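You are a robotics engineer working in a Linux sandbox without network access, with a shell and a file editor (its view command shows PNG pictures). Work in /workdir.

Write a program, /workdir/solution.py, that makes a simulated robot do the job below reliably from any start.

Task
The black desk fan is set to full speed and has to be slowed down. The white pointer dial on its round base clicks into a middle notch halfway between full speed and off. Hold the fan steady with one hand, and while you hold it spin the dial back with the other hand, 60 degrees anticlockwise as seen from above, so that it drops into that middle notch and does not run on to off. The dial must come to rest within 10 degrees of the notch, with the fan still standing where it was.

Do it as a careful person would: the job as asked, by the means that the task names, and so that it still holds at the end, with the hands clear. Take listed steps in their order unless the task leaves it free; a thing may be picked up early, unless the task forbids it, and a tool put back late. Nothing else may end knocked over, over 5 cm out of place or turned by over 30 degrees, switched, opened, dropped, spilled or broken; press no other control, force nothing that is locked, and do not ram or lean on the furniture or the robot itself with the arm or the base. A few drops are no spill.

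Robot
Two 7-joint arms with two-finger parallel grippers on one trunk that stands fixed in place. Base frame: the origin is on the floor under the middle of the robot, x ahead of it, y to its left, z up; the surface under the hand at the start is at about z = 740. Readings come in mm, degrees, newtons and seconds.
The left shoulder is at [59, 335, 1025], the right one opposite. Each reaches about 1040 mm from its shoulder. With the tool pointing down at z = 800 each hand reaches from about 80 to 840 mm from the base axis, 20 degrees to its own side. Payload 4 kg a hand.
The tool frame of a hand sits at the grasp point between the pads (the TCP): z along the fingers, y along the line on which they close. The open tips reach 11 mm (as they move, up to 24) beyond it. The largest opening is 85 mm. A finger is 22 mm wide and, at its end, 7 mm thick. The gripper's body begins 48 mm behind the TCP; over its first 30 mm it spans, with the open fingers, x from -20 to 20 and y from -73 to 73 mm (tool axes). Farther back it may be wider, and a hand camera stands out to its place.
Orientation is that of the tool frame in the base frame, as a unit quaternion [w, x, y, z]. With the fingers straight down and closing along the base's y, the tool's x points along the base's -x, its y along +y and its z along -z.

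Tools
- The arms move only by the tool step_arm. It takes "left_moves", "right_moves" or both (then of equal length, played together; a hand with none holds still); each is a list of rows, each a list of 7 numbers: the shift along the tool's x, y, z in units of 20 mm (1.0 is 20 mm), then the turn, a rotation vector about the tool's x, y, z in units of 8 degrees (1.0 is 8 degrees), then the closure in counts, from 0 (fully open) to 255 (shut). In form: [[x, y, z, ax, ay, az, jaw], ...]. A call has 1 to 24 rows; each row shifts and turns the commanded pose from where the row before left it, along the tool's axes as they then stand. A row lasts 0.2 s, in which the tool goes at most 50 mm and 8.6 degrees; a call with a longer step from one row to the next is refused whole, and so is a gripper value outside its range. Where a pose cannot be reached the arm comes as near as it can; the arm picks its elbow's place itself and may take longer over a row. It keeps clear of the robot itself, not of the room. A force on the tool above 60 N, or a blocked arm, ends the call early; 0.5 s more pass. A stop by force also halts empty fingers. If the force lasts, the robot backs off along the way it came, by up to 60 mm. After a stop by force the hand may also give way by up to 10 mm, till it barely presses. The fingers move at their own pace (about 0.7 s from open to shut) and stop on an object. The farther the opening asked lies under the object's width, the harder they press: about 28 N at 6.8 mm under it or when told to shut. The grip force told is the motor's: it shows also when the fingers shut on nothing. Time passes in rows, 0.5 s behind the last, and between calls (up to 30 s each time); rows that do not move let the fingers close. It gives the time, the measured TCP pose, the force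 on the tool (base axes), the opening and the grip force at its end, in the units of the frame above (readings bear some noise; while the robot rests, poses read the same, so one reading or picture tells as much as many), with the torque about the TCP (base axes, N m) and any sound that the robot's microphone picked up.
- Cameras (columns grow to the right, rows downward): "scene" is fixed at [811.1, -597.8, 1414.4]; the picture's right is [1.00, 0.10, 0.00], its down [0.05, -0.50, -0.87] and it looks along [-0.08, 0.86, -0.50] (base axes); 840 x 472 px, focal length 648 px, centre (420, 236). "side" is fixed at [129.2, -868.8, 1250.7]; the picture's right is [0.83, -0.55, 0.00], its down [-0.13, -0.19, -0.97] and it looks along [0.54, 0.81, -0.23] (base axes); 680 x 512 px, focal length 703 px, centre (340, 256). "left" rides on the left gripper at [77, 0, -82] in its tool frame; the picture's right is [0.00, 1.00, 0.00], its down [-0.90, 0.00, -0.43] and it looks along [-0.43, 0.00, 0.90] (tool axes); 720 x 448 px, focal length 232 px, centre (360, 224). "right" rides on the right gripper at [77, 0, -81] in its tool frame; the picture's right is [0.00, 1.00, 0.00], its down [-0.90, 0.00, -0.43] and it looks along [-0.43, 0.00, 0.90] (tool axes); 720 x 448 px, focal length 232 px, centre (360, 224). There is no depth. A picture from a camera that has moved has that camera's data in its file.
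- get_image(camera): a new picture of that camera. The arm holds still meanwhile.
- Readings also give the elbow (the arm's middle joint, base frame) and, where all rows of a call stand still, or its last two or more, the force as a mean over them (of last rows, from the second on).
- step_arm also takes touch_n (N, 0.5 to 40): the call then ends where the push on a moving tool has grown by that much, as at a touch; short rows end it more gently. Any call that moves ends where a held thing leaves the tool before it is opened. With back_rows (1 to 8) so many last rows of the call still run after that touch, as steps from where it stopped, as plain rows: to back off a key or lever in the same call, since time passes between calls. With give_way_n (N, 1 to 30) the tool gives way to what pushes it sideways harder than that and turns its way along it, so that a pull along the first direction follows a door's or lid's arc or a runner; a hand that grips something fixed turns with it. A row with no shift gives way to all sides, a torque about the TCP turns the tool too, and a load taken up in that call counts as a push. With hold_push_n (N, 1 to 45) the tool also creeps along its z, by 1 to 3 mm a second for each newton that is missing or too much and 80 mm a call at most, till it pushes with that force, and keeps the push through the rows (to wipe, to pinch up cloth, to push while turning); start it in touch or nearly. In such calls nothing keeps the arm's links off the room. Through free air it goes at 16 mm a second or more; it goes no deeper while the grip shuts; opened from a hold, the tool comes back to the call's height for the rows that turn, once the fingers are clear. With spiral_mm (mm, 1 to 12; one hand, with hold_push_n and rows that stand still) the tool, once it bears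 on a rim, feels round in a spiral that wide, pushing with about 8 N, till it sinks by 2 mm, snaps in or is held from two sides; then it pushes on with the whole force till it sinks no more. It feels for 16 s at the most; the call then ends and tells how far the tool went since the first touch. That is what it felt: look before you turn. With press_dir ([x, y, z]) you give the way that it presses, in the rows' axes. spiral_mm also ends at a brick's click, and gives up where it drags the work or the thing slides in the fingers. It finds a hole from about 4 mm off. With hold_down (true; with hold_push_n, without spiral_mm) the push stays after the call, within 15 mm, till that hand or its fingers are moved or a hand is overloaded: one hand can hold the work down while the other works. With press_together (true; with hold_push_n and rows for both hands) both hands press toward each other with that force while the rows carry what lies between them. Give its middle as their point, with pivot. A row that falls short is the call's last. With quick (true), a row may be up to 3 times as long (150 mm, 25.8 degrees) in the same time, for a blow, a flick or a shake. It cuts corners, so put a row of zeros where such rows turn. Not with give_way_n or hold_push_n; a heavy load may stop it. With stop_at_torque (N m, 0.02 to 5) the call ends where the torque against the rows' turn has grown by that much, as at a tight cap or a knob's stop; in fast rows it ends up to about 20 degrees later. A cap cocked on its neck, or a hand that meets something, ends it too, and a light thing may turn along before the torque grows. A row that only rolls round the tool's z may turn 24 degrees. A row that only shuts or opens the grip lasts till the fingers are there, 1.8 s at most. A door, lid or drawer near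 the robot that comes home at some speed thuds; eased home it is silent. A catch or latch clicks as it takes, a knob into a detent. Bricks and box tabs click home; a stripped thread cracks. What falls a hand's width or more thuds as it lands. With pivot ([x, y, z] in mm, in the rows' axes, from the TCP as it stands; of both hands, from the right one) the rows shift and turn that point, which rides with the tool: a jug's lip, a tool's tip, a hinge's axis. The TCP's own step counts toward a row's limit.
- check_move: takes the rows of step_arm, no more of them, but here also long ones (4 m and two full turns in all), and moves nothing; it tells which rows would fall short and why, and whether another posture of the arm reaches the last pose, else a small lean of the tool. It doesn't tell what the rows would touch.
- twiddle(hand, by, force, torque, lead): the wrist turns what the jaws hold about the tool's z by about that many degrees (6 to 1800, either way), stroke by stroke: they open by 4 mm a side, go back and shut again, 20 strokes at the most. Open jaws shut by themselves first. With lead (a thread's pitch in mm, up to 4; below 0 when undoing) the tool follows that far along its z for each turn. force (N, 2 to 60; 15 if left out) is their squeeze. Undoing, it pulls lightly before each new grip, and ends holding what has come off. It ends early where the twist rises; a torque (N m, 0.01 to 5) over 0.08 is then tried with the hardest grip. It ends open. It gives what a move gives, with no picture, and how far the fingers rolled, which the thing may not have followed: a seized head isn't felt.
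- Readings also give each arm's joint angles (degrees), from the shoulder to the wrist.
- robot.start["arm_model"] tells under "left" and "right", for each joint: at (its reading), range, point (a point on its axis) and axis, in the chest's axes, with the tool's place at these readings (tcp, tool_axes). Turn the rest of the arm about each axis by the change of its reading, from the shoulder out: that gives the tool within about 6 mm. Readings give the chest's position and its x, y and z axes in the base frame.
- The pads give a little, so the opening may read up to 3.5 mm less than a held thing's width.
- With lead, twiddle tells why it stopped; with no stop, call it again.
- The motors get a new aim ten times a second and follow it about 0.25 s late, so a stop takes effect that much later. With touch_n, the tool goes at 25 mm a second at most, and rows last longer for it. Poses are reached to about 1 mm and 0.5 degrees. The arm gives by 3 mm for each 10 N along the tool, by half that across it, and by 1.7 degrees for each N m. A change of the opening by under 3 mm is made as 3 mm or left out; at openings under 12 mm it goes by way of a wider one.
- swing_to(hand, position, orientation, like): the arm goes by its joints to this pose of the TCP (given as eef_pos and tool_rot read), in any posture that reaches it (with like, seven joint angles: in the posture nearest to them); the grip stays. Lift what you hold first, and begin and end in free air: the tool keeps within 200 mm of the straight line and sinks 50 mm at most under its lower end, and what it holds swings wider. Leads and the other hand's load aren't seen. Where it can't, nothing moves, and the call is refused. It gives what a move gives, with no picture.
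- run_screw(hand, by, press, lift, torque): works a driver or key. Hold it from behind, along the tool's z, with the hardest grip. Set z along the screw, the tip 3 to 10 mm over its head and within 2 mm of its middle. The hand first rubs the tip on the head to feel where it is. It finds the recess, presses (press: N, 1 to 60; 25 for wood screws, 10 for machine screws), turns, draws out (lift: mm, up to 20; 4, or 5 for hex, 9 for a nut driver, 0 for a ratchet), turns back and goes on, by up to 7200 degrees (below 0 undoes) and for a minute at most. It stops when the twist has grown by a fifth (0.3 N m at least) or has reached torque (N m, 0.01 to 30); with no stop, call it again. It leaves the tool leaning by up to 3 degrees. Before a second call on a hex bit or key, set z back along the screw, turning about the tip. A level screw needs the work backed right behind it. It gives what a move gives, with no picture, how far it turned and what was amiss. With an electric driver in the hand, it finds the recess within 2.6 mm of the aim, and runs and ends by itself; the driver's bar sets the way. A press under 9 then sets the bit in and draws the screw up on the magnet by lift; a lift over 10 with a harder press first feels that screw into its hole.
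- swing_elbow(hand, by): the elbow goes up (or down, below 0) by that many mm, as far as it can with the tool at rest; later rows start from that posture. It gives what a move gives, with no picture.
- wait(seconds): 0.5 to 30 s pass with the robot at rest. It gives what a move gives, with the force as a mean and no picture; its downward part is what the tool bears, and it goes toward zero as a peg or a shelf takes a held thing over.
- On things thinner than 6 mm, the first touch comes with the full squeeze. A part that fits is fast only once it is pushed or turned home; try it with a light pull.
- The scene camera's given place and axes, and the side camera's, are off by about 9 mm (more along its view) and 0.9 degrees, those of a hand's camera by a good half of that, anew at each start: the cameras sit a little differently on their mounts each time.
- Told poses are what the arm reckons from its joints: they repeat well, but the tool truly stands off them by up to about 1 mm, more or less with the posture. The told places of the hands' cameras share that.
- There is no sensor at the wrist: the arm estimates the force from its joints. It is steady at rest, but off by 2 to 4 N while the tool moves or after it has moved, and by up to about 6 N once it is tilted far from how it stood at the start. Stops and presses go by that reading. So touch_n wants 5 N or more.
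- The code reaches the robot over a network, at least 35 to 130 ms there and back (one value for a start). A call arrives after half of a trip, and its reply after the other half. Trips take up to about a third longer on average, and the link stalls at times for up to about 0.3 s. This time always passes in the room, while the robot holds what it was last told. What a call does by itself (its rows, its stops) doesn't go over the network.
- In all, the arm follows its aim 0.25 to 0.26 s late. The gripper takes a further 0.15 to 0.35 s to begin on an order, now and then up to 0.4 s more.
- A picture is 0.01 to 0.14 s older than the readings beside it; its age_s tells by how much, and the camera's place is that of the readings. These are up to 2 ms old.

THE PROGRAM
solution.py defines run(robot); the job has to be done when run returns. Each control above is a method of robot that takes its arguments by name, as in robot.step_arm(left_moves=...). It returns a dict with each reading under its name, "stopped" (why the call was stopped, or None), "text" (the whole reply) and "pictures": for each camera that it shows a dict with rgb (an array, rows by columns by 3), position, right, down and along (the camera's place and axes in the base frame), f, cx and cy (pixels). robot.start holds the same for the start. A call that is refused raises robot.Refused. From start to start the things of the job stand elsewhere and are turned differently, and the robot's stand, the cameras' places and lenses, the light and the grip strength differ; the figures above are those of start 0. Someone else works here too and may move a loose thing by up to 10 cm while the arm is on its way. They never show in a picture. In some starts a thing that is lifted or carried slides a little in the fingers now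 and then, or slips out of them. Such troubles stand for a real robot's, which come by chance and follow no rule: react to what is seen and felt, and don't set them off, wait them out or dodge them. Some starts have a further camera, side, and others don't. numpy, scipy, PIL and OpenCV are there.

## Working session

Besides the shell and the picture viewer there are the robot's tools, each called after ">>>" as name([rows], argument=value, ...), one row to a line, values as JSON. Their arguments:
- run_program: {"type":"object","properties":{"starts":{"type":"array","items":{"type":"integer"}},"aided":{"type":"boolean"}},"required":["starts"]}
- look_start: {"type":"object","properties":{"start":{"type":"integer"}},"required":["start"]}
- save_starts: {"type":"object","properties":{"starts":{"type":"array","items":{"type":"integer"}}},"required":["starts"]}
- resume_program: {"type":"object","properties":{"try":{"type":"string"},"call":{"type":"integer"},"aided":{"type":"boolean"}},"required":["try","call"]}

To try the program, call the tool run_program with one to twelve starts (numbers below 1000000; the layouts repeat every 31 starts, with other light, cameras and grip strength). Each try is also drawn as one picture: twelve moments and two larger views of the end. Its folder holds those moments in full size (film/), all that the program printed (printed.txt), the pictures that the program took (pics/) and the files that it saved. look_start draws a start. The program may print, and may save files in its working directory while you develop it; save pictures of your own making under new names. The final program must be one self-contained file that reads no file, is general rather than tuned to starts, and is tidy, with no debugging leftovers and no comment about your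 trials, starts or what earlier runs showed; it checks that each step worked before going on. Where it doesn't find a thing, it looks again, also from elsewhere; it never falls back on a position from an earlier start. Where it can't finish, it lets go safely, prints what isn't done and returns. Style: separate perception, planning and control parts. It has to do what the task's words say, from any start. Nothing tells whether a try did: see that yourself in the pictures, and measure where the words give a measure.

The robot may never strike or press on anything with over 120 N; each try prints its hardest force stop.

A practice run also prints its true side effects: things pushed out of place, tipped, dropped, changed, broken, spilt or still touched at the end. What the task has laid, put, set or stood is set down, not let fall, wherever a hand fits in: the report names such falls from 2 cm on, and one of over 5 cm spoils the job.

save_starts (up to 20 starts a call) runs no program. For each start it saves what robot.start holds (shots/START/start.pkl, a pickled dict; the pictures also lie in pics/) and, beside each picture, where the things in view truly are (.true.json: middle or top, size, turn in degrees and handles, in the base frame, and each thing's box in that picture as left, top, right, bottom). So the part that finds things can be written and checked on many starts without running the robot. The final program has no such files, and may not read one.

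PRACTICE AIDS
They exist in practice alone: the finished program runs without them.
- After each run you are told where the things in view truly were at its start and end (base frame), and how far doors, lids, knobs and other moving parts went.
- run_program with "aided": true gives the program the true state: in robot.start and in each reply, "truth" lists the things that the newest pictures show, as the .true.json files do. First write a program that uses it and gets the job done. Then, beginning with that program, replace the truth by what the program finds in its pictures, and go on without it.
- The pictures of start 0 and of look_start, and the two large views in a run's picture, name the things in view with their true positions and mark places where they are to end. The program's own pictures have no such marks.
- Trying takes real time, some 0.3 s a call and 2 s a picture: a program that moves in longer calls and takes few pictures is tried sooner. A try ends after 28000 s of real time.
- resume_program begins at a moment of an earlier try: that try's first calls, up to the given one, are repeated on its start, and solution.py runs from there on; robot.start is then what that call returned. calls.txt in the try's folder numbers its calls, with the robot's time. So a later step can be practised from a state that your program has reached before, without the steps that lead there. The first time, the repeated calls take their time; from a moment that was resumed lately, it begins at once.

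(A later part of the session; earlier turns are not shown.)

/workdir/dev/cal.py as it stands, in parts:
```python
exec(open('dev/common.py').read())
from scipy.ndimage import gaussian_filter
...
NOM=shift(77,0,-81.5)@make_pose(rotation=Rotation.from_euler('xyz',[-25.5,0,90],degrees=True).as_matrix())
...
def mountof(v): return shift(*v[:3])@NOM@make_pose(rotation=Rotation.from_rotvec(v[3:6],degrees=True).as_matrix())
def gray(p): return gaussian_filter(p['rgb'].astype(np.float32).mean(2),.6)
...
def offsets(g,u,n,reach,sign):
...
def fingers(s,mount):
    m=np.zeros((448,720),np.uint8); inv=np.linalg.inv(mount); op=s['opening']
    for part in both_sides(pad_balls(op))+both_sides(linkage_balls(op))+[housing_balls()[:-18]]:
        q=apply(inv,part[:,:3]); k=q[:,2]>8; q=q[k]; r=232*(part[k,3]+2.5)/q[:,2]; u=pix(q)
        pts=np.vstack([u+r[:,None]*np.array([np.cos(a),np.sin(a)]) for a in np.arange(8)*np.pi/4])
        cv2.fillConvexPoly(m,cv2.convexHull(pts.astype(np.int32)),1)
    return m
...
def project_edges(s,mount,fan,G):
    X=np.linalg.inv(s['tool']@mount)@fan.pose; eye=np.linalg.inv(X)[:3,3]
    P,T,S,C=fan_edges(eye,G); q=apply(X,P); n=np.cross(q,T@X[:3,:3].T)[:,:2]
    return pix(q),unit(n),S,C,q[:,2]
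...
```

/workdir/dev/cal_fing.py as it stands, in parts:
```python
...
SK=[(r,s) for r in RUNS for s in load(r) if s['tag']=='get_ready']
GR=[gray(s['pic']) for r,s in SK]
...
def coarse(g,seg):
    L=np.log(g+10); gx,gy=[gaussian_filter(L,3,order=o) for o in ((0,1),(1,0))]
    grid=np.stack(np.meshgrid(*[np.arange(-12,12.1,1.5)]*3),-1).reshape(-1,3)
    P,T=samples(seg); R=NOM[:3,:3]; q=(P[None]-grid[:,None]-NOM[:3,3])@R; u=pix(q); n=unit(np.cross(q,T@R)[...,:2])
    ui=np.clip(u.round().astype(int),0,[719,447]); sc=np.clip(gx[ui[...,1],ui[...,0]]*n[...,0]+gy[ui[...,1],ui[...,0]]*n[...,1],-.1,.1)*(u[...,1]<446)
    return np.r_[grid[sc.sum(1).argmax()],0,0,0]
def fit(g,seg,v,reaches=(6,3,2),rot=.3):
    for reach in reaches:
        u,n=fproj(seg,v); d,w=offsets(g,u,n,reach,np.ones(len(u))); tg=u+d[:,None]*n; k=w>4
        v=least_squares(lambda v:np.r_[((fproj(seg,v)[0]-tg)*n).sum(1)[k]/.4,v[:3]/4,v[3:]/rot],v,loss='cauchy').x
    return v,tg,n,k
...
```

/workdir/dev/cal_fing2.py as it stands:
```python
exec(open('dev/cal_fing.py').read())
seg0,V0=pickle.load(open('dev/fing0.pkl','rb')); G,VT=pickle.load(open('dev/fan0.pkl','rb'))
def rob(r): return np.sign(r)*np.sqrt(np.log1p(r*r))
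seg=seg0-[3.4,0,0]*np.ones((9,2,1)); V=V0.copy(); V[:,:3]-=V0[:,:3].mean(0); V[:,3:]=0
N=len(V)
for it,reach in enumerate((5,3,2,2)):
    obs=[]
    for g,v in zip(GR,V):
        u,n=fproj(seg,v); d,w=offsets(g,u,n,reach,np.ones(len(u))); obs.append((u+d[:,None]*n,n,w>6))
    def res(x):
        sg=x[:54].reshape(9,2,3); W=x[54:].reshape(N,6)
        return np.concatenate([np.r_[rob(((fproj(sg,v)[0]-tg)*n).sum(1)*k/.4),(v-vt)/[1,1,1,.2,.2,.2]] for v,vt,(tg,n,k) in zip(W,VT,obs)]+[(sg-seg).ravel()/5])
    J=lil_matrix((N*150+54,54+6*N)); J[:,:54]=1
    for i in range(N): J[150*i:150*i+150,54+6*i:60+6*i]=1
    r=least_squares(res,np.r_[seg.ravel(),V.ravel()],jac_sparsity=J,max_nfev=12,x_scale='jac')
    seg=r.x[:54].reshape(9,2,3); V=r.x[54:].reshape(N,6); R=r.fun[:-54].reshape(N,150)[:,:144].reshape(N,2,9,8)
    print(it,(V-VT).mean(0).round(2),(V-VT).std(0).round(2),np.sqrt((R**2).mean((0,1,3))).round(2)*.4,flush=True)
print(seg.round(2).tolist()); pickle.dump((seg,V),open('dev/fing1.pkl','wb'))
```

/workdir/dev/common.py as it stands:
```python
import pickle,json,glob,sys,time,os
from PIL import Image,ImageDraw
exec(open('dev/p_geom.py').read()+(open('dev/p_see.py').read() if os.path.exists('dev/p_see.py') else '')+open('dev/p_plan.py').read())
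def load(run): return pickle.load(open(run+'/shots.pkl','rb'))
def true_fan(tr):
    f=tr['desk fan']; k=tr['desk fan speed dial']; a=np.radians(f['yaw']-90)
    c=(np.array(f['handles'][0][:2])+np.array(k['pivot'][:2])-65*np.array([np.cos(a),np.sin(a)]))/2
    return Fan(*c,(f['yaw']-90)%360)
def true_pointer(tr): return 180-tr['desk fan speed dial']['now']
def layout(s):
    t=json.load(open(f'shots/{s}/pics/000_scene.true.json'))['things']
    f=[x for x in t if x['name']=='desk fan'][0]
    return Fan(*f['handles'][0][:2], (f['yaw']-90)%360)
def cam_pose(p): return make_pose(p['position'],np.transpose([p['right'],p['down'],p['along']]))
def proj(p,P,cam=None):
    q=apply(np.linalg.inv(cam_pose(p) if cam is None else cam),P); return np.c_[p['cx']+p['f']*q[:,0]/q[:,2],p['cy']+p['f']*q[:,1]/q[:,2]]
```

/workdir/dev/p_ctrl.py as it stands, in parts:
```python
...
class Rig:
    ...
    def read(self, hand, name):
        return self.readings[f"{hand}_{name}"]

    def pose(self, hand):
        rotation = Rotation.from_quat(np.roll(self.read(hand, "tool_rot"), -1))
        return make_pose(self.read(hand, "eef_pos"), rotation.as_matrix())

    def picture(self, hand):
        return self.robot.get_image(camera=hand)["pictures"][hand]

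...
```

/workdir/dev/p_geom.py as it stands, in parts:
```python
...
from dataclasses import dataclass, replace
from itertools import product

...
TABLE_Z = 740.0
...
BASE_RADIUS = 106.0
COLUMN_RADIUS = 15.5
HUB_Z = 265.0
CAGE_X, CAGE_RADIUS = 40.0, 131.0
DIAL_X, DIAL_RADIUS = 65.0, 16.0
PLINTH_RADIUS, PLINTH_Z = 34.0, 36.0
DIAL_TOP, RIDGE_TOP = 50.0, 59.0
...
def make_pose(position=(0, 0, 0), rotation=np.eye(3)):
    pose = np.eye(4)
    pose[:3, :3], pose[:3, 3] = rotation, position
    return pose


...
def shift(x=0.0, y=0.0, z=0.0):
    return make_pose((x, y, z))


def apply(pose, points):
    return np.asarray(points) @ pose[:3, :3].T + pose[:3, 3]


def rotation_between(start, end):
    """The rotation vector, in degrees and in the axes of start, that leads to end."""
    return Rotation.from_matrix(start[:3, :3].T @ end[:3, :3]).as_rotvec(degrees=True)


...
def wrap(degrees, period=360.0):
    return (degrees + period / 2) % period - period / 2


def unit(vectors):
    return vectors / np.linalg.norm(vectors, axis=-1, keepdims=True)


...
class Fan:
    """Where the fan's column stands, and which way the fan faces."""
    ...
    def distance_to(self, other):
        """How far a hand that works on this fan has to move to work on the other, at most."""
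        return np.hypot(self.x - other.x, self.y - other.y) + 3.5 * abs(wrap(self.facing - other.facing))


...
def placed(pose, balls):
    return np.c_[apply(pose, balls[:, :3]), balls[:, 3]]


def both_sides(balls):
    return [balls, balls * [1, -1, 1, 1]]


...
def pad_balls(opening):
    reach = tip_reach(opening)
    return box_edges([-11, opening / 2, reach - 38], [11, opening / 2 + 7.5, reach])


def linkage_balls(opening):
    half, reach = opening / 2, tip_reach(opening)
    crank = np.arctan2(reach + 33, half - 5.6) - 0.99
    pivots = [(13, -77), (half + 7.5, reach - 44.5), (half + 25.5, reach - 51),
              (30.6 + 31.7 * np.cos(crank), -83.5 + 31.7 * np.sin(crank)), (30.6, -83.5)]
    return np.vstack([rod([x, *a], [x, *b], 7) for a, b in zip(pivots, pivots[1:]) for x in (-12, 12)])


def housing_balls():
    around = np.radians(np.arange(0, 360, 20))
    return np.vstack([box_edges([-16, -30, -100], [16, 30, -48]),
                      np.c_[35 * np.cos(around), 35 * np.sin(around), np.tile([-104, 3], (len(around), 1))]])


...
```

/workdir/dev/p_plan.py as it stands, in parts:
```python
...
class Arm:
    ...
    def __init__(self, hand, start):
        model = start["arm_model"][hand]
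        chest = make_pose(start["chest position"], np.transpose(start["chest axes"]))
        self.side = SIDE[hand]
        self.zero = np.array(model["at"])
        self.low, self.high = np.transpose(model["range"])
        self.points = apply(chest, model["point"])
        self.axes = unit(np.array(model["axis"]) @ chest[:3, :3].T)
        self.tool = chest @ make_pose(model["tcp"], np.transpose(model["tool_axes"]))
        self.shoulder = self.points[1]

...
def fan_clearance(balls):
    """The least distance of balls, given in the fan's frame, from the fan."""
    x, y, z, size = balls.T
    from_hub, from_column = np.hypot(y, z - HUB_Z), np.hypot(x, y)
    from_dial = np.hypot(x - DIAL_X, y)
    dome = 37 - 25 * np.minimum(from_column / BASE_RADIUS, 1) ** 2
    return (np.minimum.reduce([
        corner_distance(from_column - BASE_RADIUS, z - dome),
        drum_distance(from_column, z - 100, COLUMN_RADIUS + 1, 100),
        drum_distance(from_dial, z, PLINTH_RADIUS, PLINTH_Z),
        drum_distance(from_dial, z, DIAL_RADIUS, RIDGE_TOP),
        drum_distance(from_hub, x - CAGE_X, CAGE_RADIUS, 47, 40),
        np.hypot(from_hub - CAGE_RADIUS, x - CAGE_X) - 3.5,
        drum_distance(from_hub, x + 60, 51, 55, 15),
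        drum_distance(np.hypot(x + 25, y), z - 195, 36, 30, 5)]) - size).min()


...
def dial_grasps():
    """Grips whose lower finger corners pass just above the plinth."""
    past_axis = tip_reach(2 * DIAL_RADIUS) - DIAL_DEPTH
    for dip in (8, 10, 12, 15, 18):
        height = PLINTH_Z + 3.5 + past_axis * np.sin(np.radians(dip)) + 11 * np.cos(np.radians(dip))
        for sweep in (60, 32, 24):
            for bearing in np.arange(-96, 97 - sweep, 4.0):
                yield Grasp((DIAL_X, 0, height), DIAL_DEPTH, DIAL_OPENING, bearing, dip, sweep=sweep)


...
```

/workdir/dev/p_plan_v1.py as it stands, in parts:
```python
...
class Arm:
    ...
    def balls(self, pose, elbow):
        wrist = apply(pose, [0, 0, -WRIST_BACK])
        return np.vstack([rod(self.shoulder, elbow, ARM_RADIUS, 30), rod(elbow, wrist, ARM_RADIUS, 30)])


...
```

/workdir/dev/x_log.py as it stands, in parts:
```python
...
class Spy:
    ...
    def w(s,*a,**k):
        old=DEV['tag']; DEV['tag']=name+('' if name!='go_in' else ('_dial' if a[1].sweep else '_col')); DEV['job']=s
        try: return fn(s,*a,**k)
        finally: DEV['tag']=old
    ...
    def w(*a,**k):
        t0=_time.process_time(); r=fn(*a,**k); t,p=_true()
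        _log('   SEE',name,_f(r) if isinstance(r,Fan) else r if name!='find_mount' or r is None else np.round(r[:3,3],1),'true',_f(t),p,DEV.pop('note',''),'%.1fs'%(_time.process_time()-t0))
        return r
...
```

```bash
cd /workdir; cat > dev/t7.py <<'E'
exec(open('dev/cal_fing.py').read())
G,VT=pickle.load(open('dev/fan0.pkl','rb'))
def rob(r): return np.sign(r)*np.sqrt(np.log1p(r*r))
out=[]
for (r,s0),v in list(zip(SK,VT))[24:]:
    sh=[s for s in load(r) if s['cam']==s0['cam'] and s['tag']!='get_ready']
    if r.endswith('009_start30'): continue
    if len(out)<2: print(np.array([(np.linalg.inv(s['tool'])@cam_pose(s['pic']))[:3,3] for s in [s0]+sh]).round(1))
    row=[]
    for s in sh:
        s['fan']=true_fan(s['truth']); s['m']=fingers(s,mountof(v)); g=gray(s['pic'])
        u,n,S,C,z=project_edges(s,mountof(v),s['fan'],G); d,w=offsets(g,u,n,3,S)
        ui=np.clip(u.round().astype(int),0,[719,447]); s['k']=(w>4)&(s['m'][ui[:,1],ui[:,0]]==0)&(z>20); s['tg']=u+d[:,None]*n; s['n']=n; s['sig']=np.hypot(.4,.7*232/z)
    for mode in (0,1):
        ss=[dict(s,tool=s['tool'] if mode==0 else cam_pose(s['pic'])@np.linalg.inv(NOM)) for s in sh]
        f=lambda v:rob(np.concatenate([(((project_edges(s,mountof(v),s['fan'],G)[0]-s['tg'])*s['n']).sum(1)/s['sig'])[s['k']] for s in ss]))
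        q=least_squares(f,v,max_nfev=8); row.append((q.fun**2).mean())
    out.append(row)
out=np.array(out); print(out.mean(0),(out[:,1]<out[:,0]).mean())
E
time python dev/t7.py
```

```text
[[ 75.6  -0.  -81.3]
 [ 77.9  -0.1 -81.1]
 [ 78.   -1.  -80.6]
 [ 77.8  -0.9 -80.9]
 [ 77.6  -0.9 -80.7]
 [ 77.6  -0.8 -81.2]
 [ 77.5  -0.4 -80.7]]
[[ 77.3  -1.4 -82.1]
 [ 76.4  -0.7 -82. ]
 [ 76.4  -0.6 -82.2]
 [ 76.2  -0.5 -82.9]
 [ 76.4  -0.8 -82.1]
 [ 76.4  -0.7 -82.1]
 [ 76.4  -0.8 -82.1]
 [ 76.3  -0.6 -82.3]
 [ 76.7  -0.6 -82.1]
 [ 77.1  -0.6 -82. ]
 [ 76.2  -0.9 -81.5]
 [ 76.3  -0.8 -81.9]]
[0.52235721 0.51982872] 0.5263157894736842
real	0m31.721s
user	0m32.827s
sys	0m0.717s
```

```bash
cd /workdir; cat > dev/t8.py <<'E'
exec(open('dev/cal_fing.py').read())
G,VT=pickle.load(open('dev/fan0.pkl','rb')); seg,V=pickle.load(open('dev/fing1.pkl','rb'))
D=[]
for (r,s0),v in zip(SK,VT):
    sh=[s for s in load(r) if s['cam']==s0['cam'] and s['tag']!='get_ready']
    D.append(np.mean([(np.linalg.inv(s['tool'])@cam_pose(s['pic']))[:3,3] for s in sh[len(sh)//2:]],0)-NOM[:3,3])
D=np.array(D); E=(VT-V)[:,:3]
print(D.mean(0),D.std(0),E.std(0),(E-D).std(0),(E+D).std(0),[np.corrcoef(E[:,i],D[:,i])[0,1] for i in range(3)])
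E
python dev/t8.py
```

```text
[0.02445802 0.05478045 0.03039847] [0.45863576 0.62924553 0.8955292 ] [0.73547125 0.65101295 0.77346687] [0.8797921  0.97314104 1.17788982] [0.85351936 0.83218514 1.1887063 ] [np.float64(-0.0337511460251381), np.float64(-0.15529919263066871), np.float64(0.009239085144085807)]
```

```bash
cd /workdir; python - <<'E'
s=open('dev/cal_fing2.py').read()
s=s.replace("seg=seg0-[3.4,0,0]*np.ones((9,2,1)); V=V0.copy(); V[:,:3]-=V0[:,:3].mean(0); V[:,3:]=0",
"""seg=np.array([[[7,41.7,8.9],[-7,41.7,8.8]],[[-9.95,41.6,4],[-9.9,41.6,-26]],[[9.9,47,7.3],[9.9,43,7.3]],[[7.3,54.8,-25],[7.2,54.8,-12.5]],[[16.7,32,-46.1],[16.9,22.5,-57.2]],[[7.3,64.5,-33.9],[7.3,59,-31.9]],[[12.25,70.2,-55],[12.25,72.2,-42]],[[10,14,-49],[10,7.5,-49]],[[10,6,-49.45],[10,1.5,-50.7]]]); V=pickle.load(open('dev/fing1.pkl','rb'))[1]""")
s=s.replace("+[(sg-seg).ravel()/5])","+[((sg-seg)/5+100*AL*((sg-seg)*AL).sum(2,keepdims=True)).ravel()])").replace("N=len(V)","N=len(V); AL=unit(seg[:,1]-seg[:,0])[:,None]").replace("(5,3,2,2)","(3,2,2)").replace("open('dev/fing1.pkl','wb')","open('dev/fing2.pkl','wb')")
s+="""
seg=seg.round(1)
W=np.array([fit(g,seg,coarse(g,seg),rot=.3)[0] for g in GR]); print((W-VT).mean(0).round(2),(W-VT).std(0).round(2),np.abs(W-VT).max(0).round(2))
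"""
open('dev/cal_fing2.py','w').write(s)
E
time python dev/cal_fing2.py
```

```text
0 [ 0.   -0.05  0.01  0.    0.02  0.01] [0.75 0.66 0.79 0.11 0.09 0.12] [0.208 0.16  0.208 0.14  0.208 0.156 0.092 0.148 0.076]
1 [-0.   -0.05  0.    0.    0.02  0.01] [0.75 0.65 0.78 0.1  0.08 0.12] [0.176 0.156 0.196 0.144 0.184 0.152 0.088 0.156 0.064]
2 [-0.   -0.05  0.    0.    0.02  0.01] [0.75 0.65 0.79 0.1  0.08 0.12] [0.18  0.156 0.192 0.14  0.18  0.148 0.088 0.16  0.064]
[[[7.0, 41.63, 8.73], [-7.0, 41.72, 8.81]], [[-9.88, 41.6, 4.0], [-9.92, 41.61, -26.0]], [[10.37, 47.0, 6.76], [10.04, 43.0, 7.1]], [[7.36, 54.77, -25.0], [7.22, 54.77, -12.5]], [[16.69, 32.0, -46.1], [17.0, 22.51, -57.21]], [[7.32, 64.49, -33.94], [7.41, 58.98, -31.96]], [[12.44, 70.45, -55.04], [12.32, 72.18, -42.0]], [[10.2, 14.0, -49.04], [10.1, 7.5, -49.03]], [[10.18, 6.02, -49.51], [10.18, 1.51, -50.72]]]
[-0.04 -0.04  0.07  0.03  0.02  0.01] [0.74 0.65 0.67 0.11 0.08 0.12] [1.91 3.06 3.36 0.26 0.2  0.38]
real	0m54.088s
user	0m53.143s
sys	0m1.115s
```

```bash
cd /workdir; cat > dev/p_see.py <<'E'


# ---------------------------------------------------------------------------------------------
# Perception
# ---------------------------------------------------------------------------------------------

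# Straight stretches of the outline of the open gripper's +y half, as its camera sees it.
FINGER_OUTLINE = np.array([
    [(7.0, 41.6, 8.7), (-7.0, 41.7, 8.8)], [(-9.9, 41.6, 4.0), (-9.9, 41.6, -26.0)],
    [(10.4, 47.0, 6.8), (10.0, 43.0, 7.1)], [(7.4, 54.8, -25.0), (7.2, 54.8, -12.5)],
    [(16.7, 32.0, -46.1), (17.0, 22.5, -57.2)], [(7.3, 64.5, -33.9), (7.4, 59.0, -32.0)],
    [(12.4, 70.5, -55.0), (12.3, 72.2, -42.0)], [(10.2, 14.0, -49.0), (10.1, 7.5, -49.0)],
    [(10.2, 6.0, -49.5), (10.2, 1.5, -50.7)]])
BLURS = (0.7, 1.4, 2.8, 5.6, 11.2)  # in pixels
DARK, BRIGHT, EITHER = 1, -1, 0     # how a part looks against what lies outside its edge
UP = np.array([0.0, 0.0, 1.0])


@dataclass(frozen=True)
class Edge:
    """Points on the outline of a part, each with a tangent that runs anticlockwise round it."""
    points: np.ndarray
    tangents: np.ndarray
    contrast: int
    weight: float = 1.0


class View:
    """A picture from a hand's camera, prepared for matching outlines."""

    def __init__(self, picture, camera):
        self.camera = camera
        self.focal, self.centre = picture["f"], np.array([picture["cx"], picture["cy"]]) - 0.5
        self.gray = cv2.GaussianBlur(picture["rgb"].mean(2).astype(np.float32), (0, 0), 0.7)
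        self.clear = np.pad(np.ones(np.subtract(self.gray.shape, 4), np.uint8), 2)
        self.grain = max(float(np.median(np.hypot(*np.gradient(self.gray)))), 0.3)

    def pixels(self, points):
        return self.centre + self.focal * points[..., :2] / np.maximum(points[..., 2:], 1.0)

    def cells(self, pixels):
        """The rows and columns of these pixels; those outside the picture go to its border."""
        return tuple(np.clip(pixels[..., 1 - axis] + 0.5, 0, size - 1).astype(int)
                     for axis, size in enumerate(self.gray.shape))

    def hide(self, balls):
        """Leave out what lies within the hull of these balls."""
        centres = apply(np.linalg.inv(self.camera), balls[:, :3])
        rims = centres[:, None] + (balls[:, 3, None, None] + 1.5) * circle(np.arange(0, 360, 45))
        cv2.fillConvexPoly(self.clear, cv2.convexHull(self.pixels(rims[rims[..., 2] > 10]).astype(np.int32)), 0)

    @cached_property
    def fields(self):
        """For each blur: the edges' direction, their doubled direction, and the brightness."""
        down, right = np.gradient(self.gray)
        contrast = np.sqrt(cv2.GaussianBlur(right ** 2 + down ** 2, (0, 0), 2.0) + (2.5 * self.grain) ** 2)
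        x, y = right / contrast * self.clear, down / contrast * self.clear
        edges, shade = np.dstack([x, y, x * x - y * y, 2 * x * y]), np.log(self.gray + 8)
        return np.array([np.dstack([cv2.GaussianBlur(edges, (0, 0), blur) * np.hypot(blur, 1) / 2,
                                    cv2.GaussianBlur(shade, (0, 0), blur)]) for blur in BLURS], np.float32)

    def project(self, edge, poses):
        """The pixels, outward normals and depths of an edge, for each pose of its thing."""
        poses = np.linalg.inv(self.camera) @ poses
        turned = poses[..., :3, :3].swapaxes(-1, -2)
        points = edge.points @ turned + poses[..., None, :3, 3]
        return self.pixels(points), unit(np.cross(points, edge.tangents @ turned)[..., :2] + 1e-9), points[..., 2]

    def match(self, edge, poses, slack):
        """For each pose, how well the picture shows the edge within about the slack."""
        pixels, normals, depths = self.project(edge, poses)
        level = np.log2(self.focal * slack / np.maximum(depths, 1.0) / BLURS[0]) + 0.5
        found = self.fields[(np.clip(level, 0, len(BLURS) - 1).astype(int), *self.cells(pixels))]
        x, y = normals[..., 0], normals[..., 1]
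        if edge.contrast == EITHER:
            return (found[..., 2] * (x * x - y * y) + found[..., 3] * 2 * x * y).mean(-1)
        return edge.contrast * (found[..., 0] * x + found[..., 1] * y).mean(-1)

    def trace(self, edge, pose, slack):
        """Where the picture shows the edge: pixels, normals, and whether each was found."""
        pixels, normals, depths = self.project(edge, pose)
        reach = np.clip(self.focal * slack / np.maximum(depths, 1.0), 2.0, 10.0)[:, None]
        steps = np.arange(-11.0, 11.1, 0.5)
        across = pixels[:, None] + steps[:, None] * normals[:, None]
        profiles = np.mean([map_coordinates(self.gray, (across + side * normals[:, None, ::-1] * [-1, 1]).T[::-1],
                                            order=1, mode="nearest").T for side in (-1, 0, 1)], 0)
        slopes = np.gradient(profiles, 0.5, axis=1)
        slopes = np.abs(slopes) if edge.contrast == EITHER else edge.contrast * slopes
        rows = np.arange(len(pixels))
        best = np.argmax((slopes * np.exp(-(steps / reach) ** 2 / 2) * (np.abs(steps) <= reach))[:, 1:-1], 1) + 1
        before, peak, after = (slopes[rows, best + step] for step in (-1, 0, 1))
        offsets = steps[best] + 0.25 * (after - before) / np.maximum(2 * peak - before - after, 1e-6)
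        is_peak = (peak >= np.maximum(before, after)) & (peak > 3 * self.grain)
        pixels = pixels + np.where(is_peak, offsets, 0)[:, None] * normals
        return pixels, normals, is_peak & (self.clear[self.cells(pixels)] > 0), depths


def circle(degrees):
    angles = np.radians(degrees)
    return np.stack([np.cos(angles), np.sin(angles), np.zeros_like(angles)], -1)


def fit_edges(sightings, pose_of, guess, spread, slacks):
    """Adjust a pose's parameters until the edges of (view, edge) sightings lie on those seen."""
    best = np.array(guess, float)
    for slack in slacks:
        seen = [(view, edge, *view.trace(edge, pose_of(best), slack)) for view, edge in sightings(pose_of(best))]

        def misfits(parameters):
            return np.concatenate([
                (((view.project(edge, pose_of(parameters))[0] - pixels) * normals).sum(1)
                 / np.hypot(0.4, 0.2 * slack * view.focal / depths))[found]
                for view, edge, pixels, normals, found, depths in seen])

        def cost(parameters):
            errors = misfits(parameters)
            return np.r_[np.sign(errors) * np.sqrt(np.log1p(errors ** 2)), (parameters - guess) / spread]

        best = least_squares(cost, best, x_scale=spread, max_nfev=15).x
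    return best, misfits(best)


def find_mount(picture, tool):
    """Where the camera truly sits in the tool's frame, from the open fingers in its picture, or None."""
    told = np.linalg.inv(tool) @ make_pose(picture["position"],
                                           np.transpose([picture["right"], picture["down"], picture["along"]]))
    view = View(picture, told)
    lines = np.vstack([FINGER_OUTLINE, FINGER_OUTLINE[:, ::-1] * [1, -1, 1]])
    outline = Edge(np.linspace(lines[:, 0], lines[:, 1], 8).reshape(-1, 3),
                   np.tile(lines[:, 1] - lines[:, 0], (8, 1)), DARK)
    shifts = np.array(list(product(np.arange(-18.0, 19.0, 2.0), repeat=3)))
    guess = shifts[np.argmax(view.match(outline, np.array([shift(*step) for step in shifts]), 1.0))]

    def pose_of(parameters):
        spin = make_pose(rotation=Rotation.from_rotvec(parameters[3:], degrees=True).as_matrix())
        return shift(*(parameters[:3] + told[:3, 3])) @ spin @ shift(*-told[:3, 3])

    best, misfits = fit_edges(lambda pose: [(view, outline)], pose_of, np.r_[guess, 0, 0, 0],
                              np.repeat([4.0, 0.3], 3), (2.0, 1.0, 0.5))
    DEV_NOTE.append((np.abs(misfits) < 1.5).sum() / len(outline.points))
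    return np.linalg.inv(pose_of(best)) @ told if (np.abs(misfits) < 1.5).sum() > 0.5 * len(outline.points) else None


def hand_view(picture, tool, mount, opening):
    """The view of a hand's camera, without the hand itself."""
    view = View(picture, tool @ mount)
    for part in both_sides(pad_balls(opening)) + both_sides(linkage_balls(opening)) + [housing_balls()]:
        view.hide(placed(tool, part))
    return view


def bearing_of(eyes, x):
    """From which bearing the eyes see the upright at this x of the fan's frame, and from how far."""
    return np.degrees(np.arctan2(eyes[..., 1:2], eyes[..., :1] - x)), np.hypot(eyes[..., 1:2], eyes[..., :1] - x)


def flanks(eyes, x, radius, heights, *look):
    """The two sides of an upright cylinder."""
    bearing, distance = bearing_of(eyes, x)
    sides = np.repeat([1, -1], len(heights))
    around = circle(bearing + sides * np.degrees(np.arccos(np.minimum(radius / distance, 1))))
    return Edge([x, 0, 0] + radius * around + np.tile(heights, 2)[:, None] * UP, sides[:, None] * UP, *look)


def level_arc(eyes, x, radius, height, angles, *look):
    """Part of a level circle, at these angles from its nearest point."""
    around = bearing_of(eyes, x)[0] + angles
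    return Edge([x, 0, height] + radius * circle(around), circle(around + 90), *look)


def ball_outline(eyes, centre, radius, angles, *look):
    toward = unit(eyes - centre)[..., None, :]
    right = unit(np.cross(UP, toward))
    spokes = circle(angles)[:, :1] * right + circle(angles)[:, 1:2] * np.cross(toward, right)
    return Edge(centre + radius * spokes, np.cross(toward, spokes), *look)


def cage_rim(angles, *look):
    spokes = circle(angles)[:, [2, 0, 1]]
    return Edge([CAGE_X, 0, HUB_Z] + CAGE_RADIUS * spokes, np.cross([1, 0, 0], spokes), *look)


def fan_edges(view, poses, count):
    """The fan's edges as the view shows them, for each pose of the fan."""
    eyes = np.einsum("...i,...ij->...j", view.camera[:3, 3] - poses[..., :3, 3], poses[..., :3, :3])
    spread = np.linspace(-1, 1, count)
    return dict(
        column=flanks(eyes, 0, COLUMN_RADIUS, 108 + 50 * spread, DARK),
        column2=flanks(eyes, 0, COLUMN_RADIUS, 108 + 50 * spread, EITHER),
        near=level_arc(eyes, 0, BASE_RADIUS, 3, 75 * spread, EITHER),
        near2=level_arc(eyes, 0, BASE_RADIUS, 3, 75 * spread, DARK),
        far=level_arc(eyes, 0, BASE_RADIUS - 2, 12.4, 180 + 80 * spread, EITHER),
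        dial=level_arc(eyes, DIAL_X, DIAL_RADIUS, PLINTH_Z, 80 * spread, BRIGHT),
        dialf=flanks(eyes, DIAL_X, DIAL_RADIUS - 0.3, 43 + 5 * spread[::2], BRIGHT),
        dialb=ball_outline(eyes, [DIAL_X, 0, 46], 17, 180 * spread[1:], BRIGHT),
        motor=ball_outline(eyes, [-60, 0, HUB_Z], 54, 180 * spread[1:], DARK),
        rim=cage_rim(np.linspace(0, 360, 3 * count)[1:], EITHER))


def fan_poses(places):
    """The poses for rows of x, y and facing."""
    poses = np.zeros((*places.shape[:-1], 4, 4))
    poses[..., :3, 0], poses[..., :3, 1] = circle(places[..., 2]), circle(places[..., 2] + 90)
    poses[..., :2, 3], poses[..., 2, 2:], poses[..., 3, 3] = places[..., :2], (1, TABLE_Z), 1
    return poses
E
python - <<'E'
s=open('dev/p_geom.py').read()
s=s.replace("from itertools import product","from functools import cached_property\nfrom itertools import product")
s=s.replace("COLUMN_RADIUS = 15.5","COLUMN_RADIUS = 16.5").replace("DIAL_X, DIAL_RADIUS = 65.0, 16.0","DIAL_X, DIAL_RADIUS = 65.3, 16.2").replace("PLINTH_RADIUS, PLINTH_Z = 34.0, 36.0","PLINTH_RADIUS, PLINTH_Z = 34.0, 35.6")
open('dev/p_geom.py','w').write(s)
s=open('dev/p_plan.py').read()
s=s.replace("COLUMN_RADIUS + 1, 100","COLUMN_RADIUS, 100").replace("PLINTH_Z + 3.5 +","PLINTH_Z + 4 +")
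open('dev/p_plan.py','w').write(s)
s=open('dev/common.py').read()
s=s.replace("exec(open('dev/p_geom","DEV_NOTE=[]\nexec(open('dev/p_geom",1)
open('dev/common.py','w').write(s)
E
cat > dev/t_mount.py <<'E'
exec(open('dev/cal_fing.py').read())
G,VT=pickle.load(open('dev/fan0.pkl','rb')); E=[]; MT={}
t=time.time()
for i,(r,s) in enumerate(SK):
    M=find_mount(s['pic'],s['tool']); MT[r,s['cam']]=M
    if M is None: print('none',r,s['cam']); continue
    if i<len(VT): T=mountof(VT[i]); E.append(np.r_[M[:3,3]-T[:3,3],rotation_between(T,M)])
E=np.array(E); print(E.mean(0).round(2),E.std(0).round(2),np.abs(E).max(0).round(2),np.sort(DEV_NOTE).round(2)[:12],(time.time()-t)/len(SK))
pickle.dump(MT,open('dev/mounts.pkl','wb'))
E
python dev/t_mount.py
```

```text
[ 0.01 -0.05  0.09  0.01  0.02  0.01] [0.74 0.66 0.66 0.1  0.08 0.12] [1.87 3.1  3.38 0.24 0.21 0.38] [0.53 0.54 0.67 0.68 0.69 0.69 0.7  0.74 0.79 0.81 0.82 0.83] 0.5767784044146538
```

```bash
cd /workdir; cat > dev/data.py <<'E'
exec(open('dev/common.py').read())
RUNS=sorted(glob.glob('runs/00[789]_*')+glob.glob('runs/01*_*'))
MT=pickle.load(open('dev/mounts.pkl','rb'))
def groups(r,tags):
    sh=load(r); i=0; out=[]
    while i<len(sh):
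        s=sh[i]; n=2 if i+1<len(sh) and sh[i+1]['cam']!=s['cam'] and sh[i+1]['tag']==s['tag'] and s['tag']!='go_in_dial' else 1
        if s['tag'] in tags: out.append(sh[i:i+n])
        i+=n
    if r.endswith('009_start30') or r.endswith('008_start3'): out=out[:2]
    return out
def views(r,g): return [hand_view(s['pic'],s['tool'],MT[r,s['cam']],s['opening']) for s in g]
def place(f): return np.array([f.x,f.y,f.facing])
def err(p,t): return np.r_[p[:2]-t[:2],wrap(p[2]-t[2])]
E
cat > dev/t_cues.py <<'E'
exec(open('dev/data.py').read())
grid=np.stack(np.meshgrid(np.arange(450,1021,15.),np.arange(-170,341,15.),np.arange(0,360,12.)),-1).reshape(-1,3); poses=fan_poses(grid)
def shade(v,pts,poses,slack):
    u,n,z=v.project(Edge(np.array(pts,float),np.ones((len(pts),3)),0),poses); lv=np.clip(np.log2(232*slack/np.maximum(z,1)/.7)+.5,0,4).astype(int); c=v.cells(u)
    return v.fields[(lv,*c)][...,4],v.clear[c]
def cues(v,poses,slack):
    d={k:v.match(e,poses,slack) for k,e in fan_edges(v,poses,8).items()}
    med=np.median(np.log(v.gray+8))
    a,c=shade(v,[[0,0,60],[0,0,100],[0,0,140],[-25,0,190],[-60,0,265],[-85,0,265],[-50,0,25],[0,55,25],[0,-55,25]],poses,slack)
    d['dark']=(np.clip(np.log(70)-a,-.7,.4)*c).mean(-1)
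    a,c=shade(v,[[65,0,48],[65,30,36],[65,-30,36],[95,0,36],[35,0,36]],poses,slack)
    d['blob']=np.clip(a[...,0]-np.sort(a[...,1:],-1)[...,:3].mean(-1),-.3,.6)*c[...,0]
    return d
part=int(sys.argv[1]); out=[]
for r in RUNS[part::2]:
    for gi,g in enumerate(groups(r,('search',))):
        t0=time.time(); vs=views(r,g); t=place(true_fan(g[0]['truth']))
        D=[cues(v,poses,6.) for v in vs]; names=list(D[0]); F=np.array([[d[k] for k in names] for d in D]).sum(0).T.astype(np.float16)
        e=np.c_[grid[:,:2]-t[:2],wrap(grid[:,2]-t[2])]; dist=np.maximum(np.abs(e[:,:2]).max(1)/15,np.abs(e[:,2])/12)
        out.append((r,gi,F,dist.astype(np.float16)))
    print(r,round(time.time()-t0,1),flush=True)
pickle.dump((names,out),open(f'/tmp/cues{part}.pkl','wb'))
E
export OMP_NUM_THREADS=1 OPENBLAS_NUM_THREADS=1; time (python dev/t_cues.py 0 | tail -2 & python dev/t_cues.py 1 | tail -2; wait)
```

```text
runs/010_start3 3.5
runs/010_start5 3.9
runs/010_start30 4.1
runs/010_start6 5.0
real	3m23.358s
user	6m27.745s
sys	0m5.798s
```

```bash
cd /workdir; cat > dev/t_w.py <<'E'
import pickle,numpy as np
from scipy.optimize import minimize
from scipy.special import logsumexp
names,A=pickle.load(open('/tmp/cues0.pkl','rb')); A+=pickle.load(open('/tmp/cues1.pkl','rb'))[1]
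print(len(A))
D=[(F.astype(np.float32),d.astype(np.float32)) for r,gi,F,d in A]
for i,n in enumerate(names):
    z=[(F[d<=.75,i].max()-F[:,i].mean())/F[:,i].std() for F,d in D]; print(n,np.round(np.percentile(z,[0,10,50,90]),1), 'true',np.round(np.percentile([F[d<=.75,i].max() for F,d in D],[0,10,50]),2),'max false',np.round(np.percentile([F[d>3,i].max() for F,d in D],[50,100]),2))
def report(w):
    m=[];
    for (F,d),a in zip(D,A):
        s=F@w; m.append((s[d<=1].max(),s[d>2.5].max(),(s[d>1]>s[d<=1].max()).sum(),a[0][5:],a[1]))
    m.sort(key=lambda x:x[1]/x[0],reverse=True); print([(round(float(a),1),round(float(b),1),int(c),r,g) for a,b,c,r,g in m[:8]])
def train(use):
    w0=np.zeros(len(names)); w0[use]=1
    sub=[]
    for F,d in D:
        s=F@w0; neg=np.where(d>2)[0]; neg=neg[np.argsort(-s[neg])[:3000]]; sub.append((F[d<=.75][:,use].astype(float),F[neg][:,use].astype(float)))
    def f(w): return sum(np.logaddexp(0,logsumexp(N@w)-logsumexp(P@w)+3) for P,N in sub)+.02*w@w
    w0[use]=minimize(f,np.ones(len(use))*3).x; print({names[i]:round(w0[i],1) for i in use}); report(w0)
ix=lambda *a:[names.index(x) for x in a]
train(list(range(len(names))))
train(ix('column','far','near','dialb','motor','rim'))
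train(ix('column','far','near2','dial','motor','rim'))
train(ix('column','far','near2','dial','dialf','rim'))
E
python dev/t_w.py
```

```text
94
column [0.5 1.3 3.1 4.6] true [0.09 0.27 0.74] max false [0.91 1.55]
column2 [-1.4  0.4  2.7  4.8] true [-0.38  0.13  0.6 ] max false [0.91 1.68]
near [5.  6.  7.2 8.2] true [0.97 1.14 1.52] max false [1.52 2.35]
near2 [-3.2 -1.2  0.9  2.8] true [-0.6  -0.24  0.17] max false [0.71 1.5 ]
far [1.1 1.9 3.2 4.1] true [0.21 0.39 0.68] max false [0.87 1.56]
dial [0.9 1.5 3.2 4.4] true [0.55 0.8  1.28] max false [1.67 2.85]
dialf [0.9 1.7 3.9 5.2] true [0.27 0.48 0.96] max false [1.31 1.71]
dialb [1.  2.4 4.2 5.6] true [0.26 0.59 0.95] max false [1.26 1.75]
motor [0.1 1.9 3.4 4.7] true [0.08 0.41 0.76] max false [0.98 1.77]
rim [0.7 2.6 6.4 8.6] true [0.75 0.95 1.21] max false [1.43 3.16]
dark [1.  1.3 1.9 2.7] true [-0.04  0.18  0.39] max false [0.57 0.8 ]
blob [1.6 2.8 4.  4.4] true [0.61 0.93 1.2 ] max false [1.2 1.2]
{'column': np.float64(4.7), 'column2': np.float64(5.5), 'near': np.float64(5.5), 'near2': np.float64(-1.2), 'far': np.float64(3.0), 'dial': np.float64(-0.2), 'dialf': np.float64(1.2), 'dialb': np.float64(3.9), 'motor': np.float64(11.8), 'rim': np.float64(4.9), 'dark': np.float64(2.4), 'blob': np.float64(5.4)}
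[(39.8, 36.3, 0, '008_start7', 2), (47.5, 42.9, 0, '010_start3', 2), (52.4, 47.2, 0, '007_start29', 2), (50.9, 45.4, 0, '010_start21', 2), (46.2, 40.7, 0, '007_start11', 2), (47.2, 41.2, 0, '007_start8', 2), (45.8, 39.2, 0, '010_start6', 2), (46.1, 39.3, 0, '010_start28', 2)]
{'column': np.float64(9.0), 'far': np.float64(4.7), 'near': np.float64(8.0), 'dialb': np.float64(7.7), 'motor': np.float64(11.9), 'rim': np.float64(7.9)}
[(49.8, 48.2, 0, '007_start8', 2), (53.7, 51.1, 0, '010_start21', 2), (58.2, 54.8, 0, '007_start29', 2), (60.3, 56.1, 0, '009_start3', 2), (50.7, 46.9, 0, '007_start11', 2), (46.1, 42.2, 0, '010_start22', 2), (52.3, 47.4, 0, '010_start3', 2), (45.1, 40.4, 1, '008_start10', 2)]
{'column': np.float64(17.0), 'far': np.float64(12.4), 'near2': np.float64(-3.7), 'dial': np.float64(4.7), 'motor': np.float64(15.1), 'rim': np.float64(7.9)}
[(59.6, 60.4, 1, '007_start29', 2), (48.5, 48.8, 1, '010_start6', 2), (52.1, 52.3, 1, '010_start21', 2), (48.0, 47.4, 0, '008_start7', 2), (55.8, 53.9, 0, '007_start8', 2), (50.4, 48.3, 0, '010_start22', 2), (47.9, 45.4, 0, '010_start30', 2), (48.8, 45.7, 0, '007_start11', 2)]
{'column': np.float64(12.4), 'far': np.float64(15.2), 'near2': np.float64(-1.0), 'dial': np.float64(1.4), 'dialf': np.float64(8.1), 'rim': np.float64(9.4)}
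[(34.2, 45.4, 165, '010_start6', 2), (38.3, 42.6, 7, '007_start11', 2), (43.3, 46.8, 1, '008_start7', 2), (28.1, 29.4, 1, '008_start7', 1), (19.8, 20.6, 1, '009_start2', 0), (40.3, 40.1, 0, '010_start18', 2), (45.4, 44.9, 0, '007_start29', 2), (28.9, 28.2, 0, '010_start6', 1)]
```

```bash
cd /workdir; python - <<'E'
s=open('dev/p_see.py').read()
old=s[s.index('def fan_edges'):s.index('def fan_poses')]
new='''def fan_edges(eyes, count):
    """The fan's edges, as seen from these places in its frame."""
    spread = np.linspace(-1, 1, count)
    column = flanks(eyes, 0, COLUMN_RADIUS, 108 + 50 * spread)
    return [Edge(*column, DARK, 1.0, 0.5),
            Edge(*column, EITHER, 1.0, 0.5),
            Edge(*level_arc(eyes, 0, BASE_RADIUS, 3, 75 * spread), EITHER, 1.0, 1.2),
            Edge(*level_arc(eyes, 0, BASE_RADIUS - 2, 12.4, 180 + 80 * spread), EITHER, 0.7, 1.2),
            Edge(*level_arc(eyes, DIAL_X, DIAL_RADIUS, PLINTH_Z, 80 * spread), BRIGHT, 0.7, 0.0),
            Edge(*flanks(eyes, DIAL_X, DIAL_RADIUS - 0.3, 43 + 5 * spread[::2]), BRIGHT, 0.7, 0.0),
            Edge(*ball_outline(eyes, [DIAL_X, 0, 46], 17, 180 * spread[1:]), BRIGHT, 0.8, 3.0),
            Edge(*ball_outline(eyes, [-60, 0, HUB_Z], 54, 180 * spread[1:]), DARK, 2.0, 5.0),
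            Edge(*cage_rim(np.linspace(0, 360, 3 * count)[1:]), EITHER, 1.0, 2.5)]


'''
s=s.replace(old,new)
s=s.replace("    weight: float = 1.0\n","    weight: float = 1.0\n    slack: float = 0.0  # how far the true edge may lie from these points\n")
s=s.replace("level = np.log2(self.focal * slack /","level = np.log2(self.focal * np.hypot(slack, edge.slack) /")
s=s.replace(", *look):","):").replace("return Edge([x, 0, 0] + radius * around + np.tile(heights, 2)[:, None] * UP, sides[:, None] * UP, *look)","return [x, 0, 0] + radius * around + np.tile(heights, 2)[:, None] * UP, sides[:, None] * UP")
s=s.replace("return Edge([x, 0, height] + radius * circle(around), circle(around + 90), *look)","return [x, 0, height] + radius * circle(around), circle(around + 90)")
s=s.replace("return Edge(centre + radius * spokes, np.cross(toward, spokes), *look)","return centre + radius * spokes, np.cross(toward, spokes)")
s=s.replace("return Edge([CAGE_X, 0, HUB_Z] + CAGE_RADIUS * spokes, np.cross([1, 0, 0], spokes), *look)","return [CAGE_X, 0, HUB_Z] + CAGE_RADIUS * spokes, np.cross([1, 0, 0], spokes)")
old=s[s.index('    @cached_property'):s.index('    def project')]
new='''    @cached_property
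    def fields(self):
        """For each blur, the direction of the picture's edges and their doubled direction."""
        down, right = np.gradient(self.gray)
        contrast = np.sqrt(cv2.GaussianBlur(right ** 2 + down ** 2, (0, 0), 2.0) + (2.5 * self.grain) ** 2)
        x, y = right / contrast * self.clear, down / contrast * self.clear
        edges = np.dstack([x, y, x * x - y * y, 2 * x * y])
        return np.array([cv2.GaussianBlur(edges, (0, 0), blur) * np.hypot(blur, 1) / 2 for blur in BLURS], np.float32)

'''
s=s.replace(old,new)
s+='''

def fan_scores(views, places, slack, count):
    """How well the views show the fan at each row of x, y and facing."""
    poses, scores = fan_poses(places), np.zeros(len(places))
    for view in views:
        eyes = np.einsum("ni,nij->nj", view.camera[:3, 3] - poses[:, :3, 3], poses[:, :3, :3])
        scores += sum(edge.weight * view.match(edge, poses, slack) for edge in fan_edges(eyes, count))
    return scores / len(views)


def best_fan(views, places):
    """Narrow places on the search grid down to the one that suits the views best; also its score."""
    neighbours = np.array(list(product((-1, 0, 1), repeat=3)))
    scores = fan_scores(views, places, 0.4 * SEARCH_STEP[0], 8)
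    for fineness, kept in ((2, 80), (4, 40), (8, 20), (8, 10), (16, 10), (32, 5), (32, 5)):
        step = SEARCH_STEP / fineness
        places = np.unique((places[np.argsort(-scores)[:kept], None] + neighbours * step).reshape(-1, 3), axis=0)
        scores = fan_scores(views, places, 0.4 * step[0], 20)
    return Fan(*places[np.argmax(scores)]), scores.max()


def search_grid(low, high):
    ticks = [np.arange(a, b + step / 2, step) for a, b, step in zip(low, high, SEARCH_STEP)]
    return np.stack(np.meshgrid(*ticks), -1).reshape(-1, 3)
'''
s=s.replace("UP = np","SEARCH_STEP = np.array([16.0, 16.0, 12.0])  # of x, y and facing\nUP = np")
open('dev/p_see.py','w').write(s)
E
cat > dev/t_find.py <<'E'
exec(open('dev/data.py').read())
part=int(sys.argv[1]); mode=sys.argv[2]; out=[]; rng=np.random.default_rng(part)
for r in RUNS[part::2]:
    for gi,g in enumerate(groups(r,('search',) if mode!='track' else ('go_in_col','go_in_dial','turn_dial'))):
        t0=time.time(); vs=views(r,g); T=true_fan(g[0]['truth']); t=place(T)
        c=np.round(t+rng.uniform(-1,1,3)*[10,10,6])
        f,sc=best_fan(vs,search_grid((450,-170,0),(1020,340,348)) if mode=='global' else search_grid(c-2*SEARCH_STEP,c+2*SEARCH_STEP))
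        ed=(f.pose@shift(65.3)-T.pose@shift(65.3))[:2,3]; tt=time.time()-t0
        a=rng.uniform(0,6.28); c=np.round(t+[75*np.cos(a),75*np.sin(a),rng.uniform(-30,30)]); f2,sc2=best_fan(vs,search_grid(c-SEARCH_STEP,c+SEARCH_STEP))
        out.append(dict(run=r[5:],gi=gi,tag=g[0]['tag'],n=len(g),e=err(place(f),t),ed=ed,sc=sc,t=tt,sc2=sc2,d2=f2.distance_to(T),dist=min(np.linalg.norm(s['tool'][:3,3]-T.pose[:3,3]) for s in g)))
pickle.dump(out,open(f'/tmp/find_{mode}{part}.pkl','wb'))
E
cat > dev/t_rep.py <<'E'
import pickle,sys,numpy as np
np.set_printoptions(suppress=True,precision=1,linewidth=200)
m=sys.argv[1]; O=pickle.load(open(f'/tmp/find_{m}0.pkl','rb'))+pickle.load(open(f'/tmp/find_{m}1.pkl','rb'))
key=lambda o:(o['tag'],o['gi'] if o['tag']=='search' else o['n'])
for k in sorted({key(o) for o in O}):
    S=[o for o in O if key(o)==k]; E=np.array([np.r_[o['e'],o['ed']] for o in S])
    print(k,len(S),'rms',np.sqrt((E**2).mean(0)),'max',np.abs(E).max(0),'score',np.percentile([o['sc'] for o in S],[0,10,50]).round(2).tolist(),'false',np.percentile([o['sc2'] for o in S if o['d2']>40],[50,90,100]).round(2).tolist(),'t %.1f'%np.mean([o['t'] for o in S]))
for o in sorted(O,key=lambda o:-np.linalg.norm(o['e']))[:8]: print(o['run'],o['gi'],o['tag'],o['e'],o['ed'],round(o['sc'],2))
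E
export OMP_NUM_THREADS=1 OPENBLAS_NUM_THREADS=1; time (python dev/t_find.py 0 local & python dev/t_find.py 1 local; wait); python dev/t_rep.py local;  time (python dev/t_find.py 0 track & python dev/t_find.py 1 track; wait); python dev/t_rep.py track
```

```text
('search', 0) 32 rms [1.4 2.1 1.4 1.2 2.1] max [3.2 4.3 2.9 3.5 4.2] score [3.19, 3.36, 3.69] false [1.09, 1.54, 2.08] t 0.6
('search', 1) 32 rms [1.  1.6 1.6 1.5 1.8] max [2.6 2.8 4.2 4.1 4.4] score [2.93, 3.53, 4.11] false [1.11, 1.73, 1.94] t 0.6
('search', 2) 30 rms [0.7 1.  0.6 0.7 1.1] max [1.7 2.2 1.5 1.6 2.4] score [3.44, 3.97, 4.48] false [1.33, 1.79, 2.09] t 0.6
010_start28 0 search [ 2.2 -4.1 -0.8] [ 1.9 -3.3] 3.69
009_start30 1 search [-0.5 -1.8 -4.2] [-4.1  1.4] 3.51
010_start30 0 search [ 0.5 -4.3 -1.5] [-0.8 -3.2] 3.44
008_start9 0 search [ 2.4 -3.6 -1.4] [ 1.1 -2.7] 3.88
010_start18 0 search [ 1.9 -2.9 -2.5] [-0.9 -3.6] 3.72
010_start15 0 search [-3.2  2.7  0.5] [-3.5  2.2] 3.83
007_start29 1 search [ 1.2  2.8 -2.9] [-1.6  4.4] 3.84
008_start3 0 search [ 0.1 -4.2  0. ] [ 0.1 -4.2] 3.34
('go_in_col', 2) 90 rms [0.7 1.1 0.8 0.9 1.2] max [2.2 4.2 3.  2.6 3.7] score [2.25, 2.72, 3.33] false [1.18, 1.6, 1.96] t 0.7
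('go_in_dial', 1) 90 rms [7.4 7.  7.9 1.  2. ] max [41.4 52.9 43.1  7.4 17.5] score [2.12, 3.13, 3.77] false [1.56, 2.18, 3.02] t 0.3
('turn_dial', 1) 52 rms [12.7 12.9 14.5  8.1 17.2] max [ 48.   54.9  43.5  48.6 101.2] score [2.32, 2.8, 3.46] false [1.63, 2.42, 4.26] t 0.4
('turn_dial', 2) 10 rms [ 1.   1.1 10.3  7.   9.5] max [ 2.7  2.7 32.6 22.  29.9] score [2.07, 2.37, 2.57] false [1.16, 1.56, 1.56] t 0.7
010_start28 8 turn_dial [ 48.   54.9 -41.5] [ 48.6 101.2] 2.42
010_start28 5 go_in_dial [-39.8  52.9  43.1] [-7.4 17.5] 2.12
009_start22 6 turn_dial [  9.5 -48.7  43.5] [-32.9 -72. ] 3.28
008_start4 5 go_in_dial [-41.4  -7.8  37.1] [-0.8  1.2] 2.94
010_start24 7 turn_dial [-35.2 -20.8  36.1] [-0.2 -0.5] 3.11
010_start3 8 turn_dial [ -3.4 -38.7 -34.5] [ 0.8 -0.2] 3.23
007_start29 6 turn_dial [-36.8   6.5  33.1] [-0.1 -0.2] 4.29
010_start3 5 go_in_dial [ -2.4 -35.7 -31.8] [ 0.6 -0.1] 3.96
real	0m41.481s
user	1m15.715s
sys	0m3.177s

real	1m22.442s
user	2m35.141s
sys	0m6.324s
```

```bash
cd /workdir; cat >> dev/data.py <<'E'
def draw(s,v,fans,scale=1):
    im=Image.fromarray(np.uint8(255*(s['pic']['rgb']/255.)**.7)).resize((int(720*scale),int(448*scale)),Image.BICUBIC); d=ImageDraw.Draw(im)
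    for f,c in zip(fans,((0,255,0),(255,0,0))):
        for e in fan_edges(apply(np.linalg.inv(f.pose),v.camera[:3,3]),20):
            u,n,z=v.project(e,f.pose)
            for p in (u[z>10]+.5)*scale: d.ellipse([p[0]-1,p[1]-1,p[0]+1,p[1]+1],fill=c)
    return im
def parts(v,f,slack=.2): return np.round([v.match(e,f.pose,slack) for e in fan_edges(apply(np.linalg.inv(f.pose),v.camera[:3,3]),20)],2)
E
cat > dev/t9.py <<'E'
exec(open('dev/data.py').read())
O=pickle.load(open('/tmp/find_track0.pkl','rb'))+pickle.load(open('/tmp/find_track1.pkl','rb'))
O=sorted(O,key=lambda o:-abs(o['e'][2])); print([round(o['e'][2]) for o in O[:30]])
S=Image.new('RGB',(2160,896))
for i,o in enumerate(O[:12:2]):
    r='runs/'+o['run']; g=groups(r,('go_in_col','go_in_dial','turn_dial'))[o['gi']]; v=views(r,g)[-1]; T=true_fan(g[0]['truth']); f=Fan(*(place(T)+o['e']))
    S.paste(draw(g[-1],v,[T,f]),(720*(i%3),448*(i//3))); print(o['run'],parts(v,T),parts(v,f))
S.save('view/b.png')
E
python dev/t9.py
```

```text
[44, 43, -42, 37, 36, -34, 33, -33, -32, 30, -27, -24, 23, -23, -22, 22, -16, -16, -14, -14, 4, 3, 2, -2, -2, -2, -2, -1, 1, -1]
009_start22 [ 0.12  0.12  0.08  0.23  0.2   0.14  0.72 -0.21  0.29] [-0.04 -0.08  0.07  0.21  0.33  0.48  1.63  0.01  1.3 ]
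010_start28 [ 0.19  0.19  0.12  0.43  0.48  0.74  0.59  0.06 -0.15] [ 0.23  0.28  0.04 -0.07  0.23  0.19  0.48  0.11  1.04]
010_start24 [0.07 0.35 0.1  0.6  0.62 0.72 0.52 0.06 0.18] [0.12 0.25 0.02 0.05 0.82 0.72 0.56 0.06 1.05]
007_start29 [0.2  0.32 0.14 0.5  0.8  0.72 0.97 0.15 0.69] [-0.01 -0.01  0.03  0.01  0.79  0.7   0.97  0.6   1.26]
010_start3 [ 0.23  0.23  0.08  0.45  0.67  0.58  0.68 -0.29  0.25] [ 0.05 -0.06  0.05 -0.01  0.84  0.78  0.69  0.65  0.93]
010_start24 [-0.01  0.42  0.14  0.57  0.5   0.59  0.53 -0.19  1.13] [0.25 0.31 0.   0.01 0.75 0.68 0.56 0.19 1.19]
```

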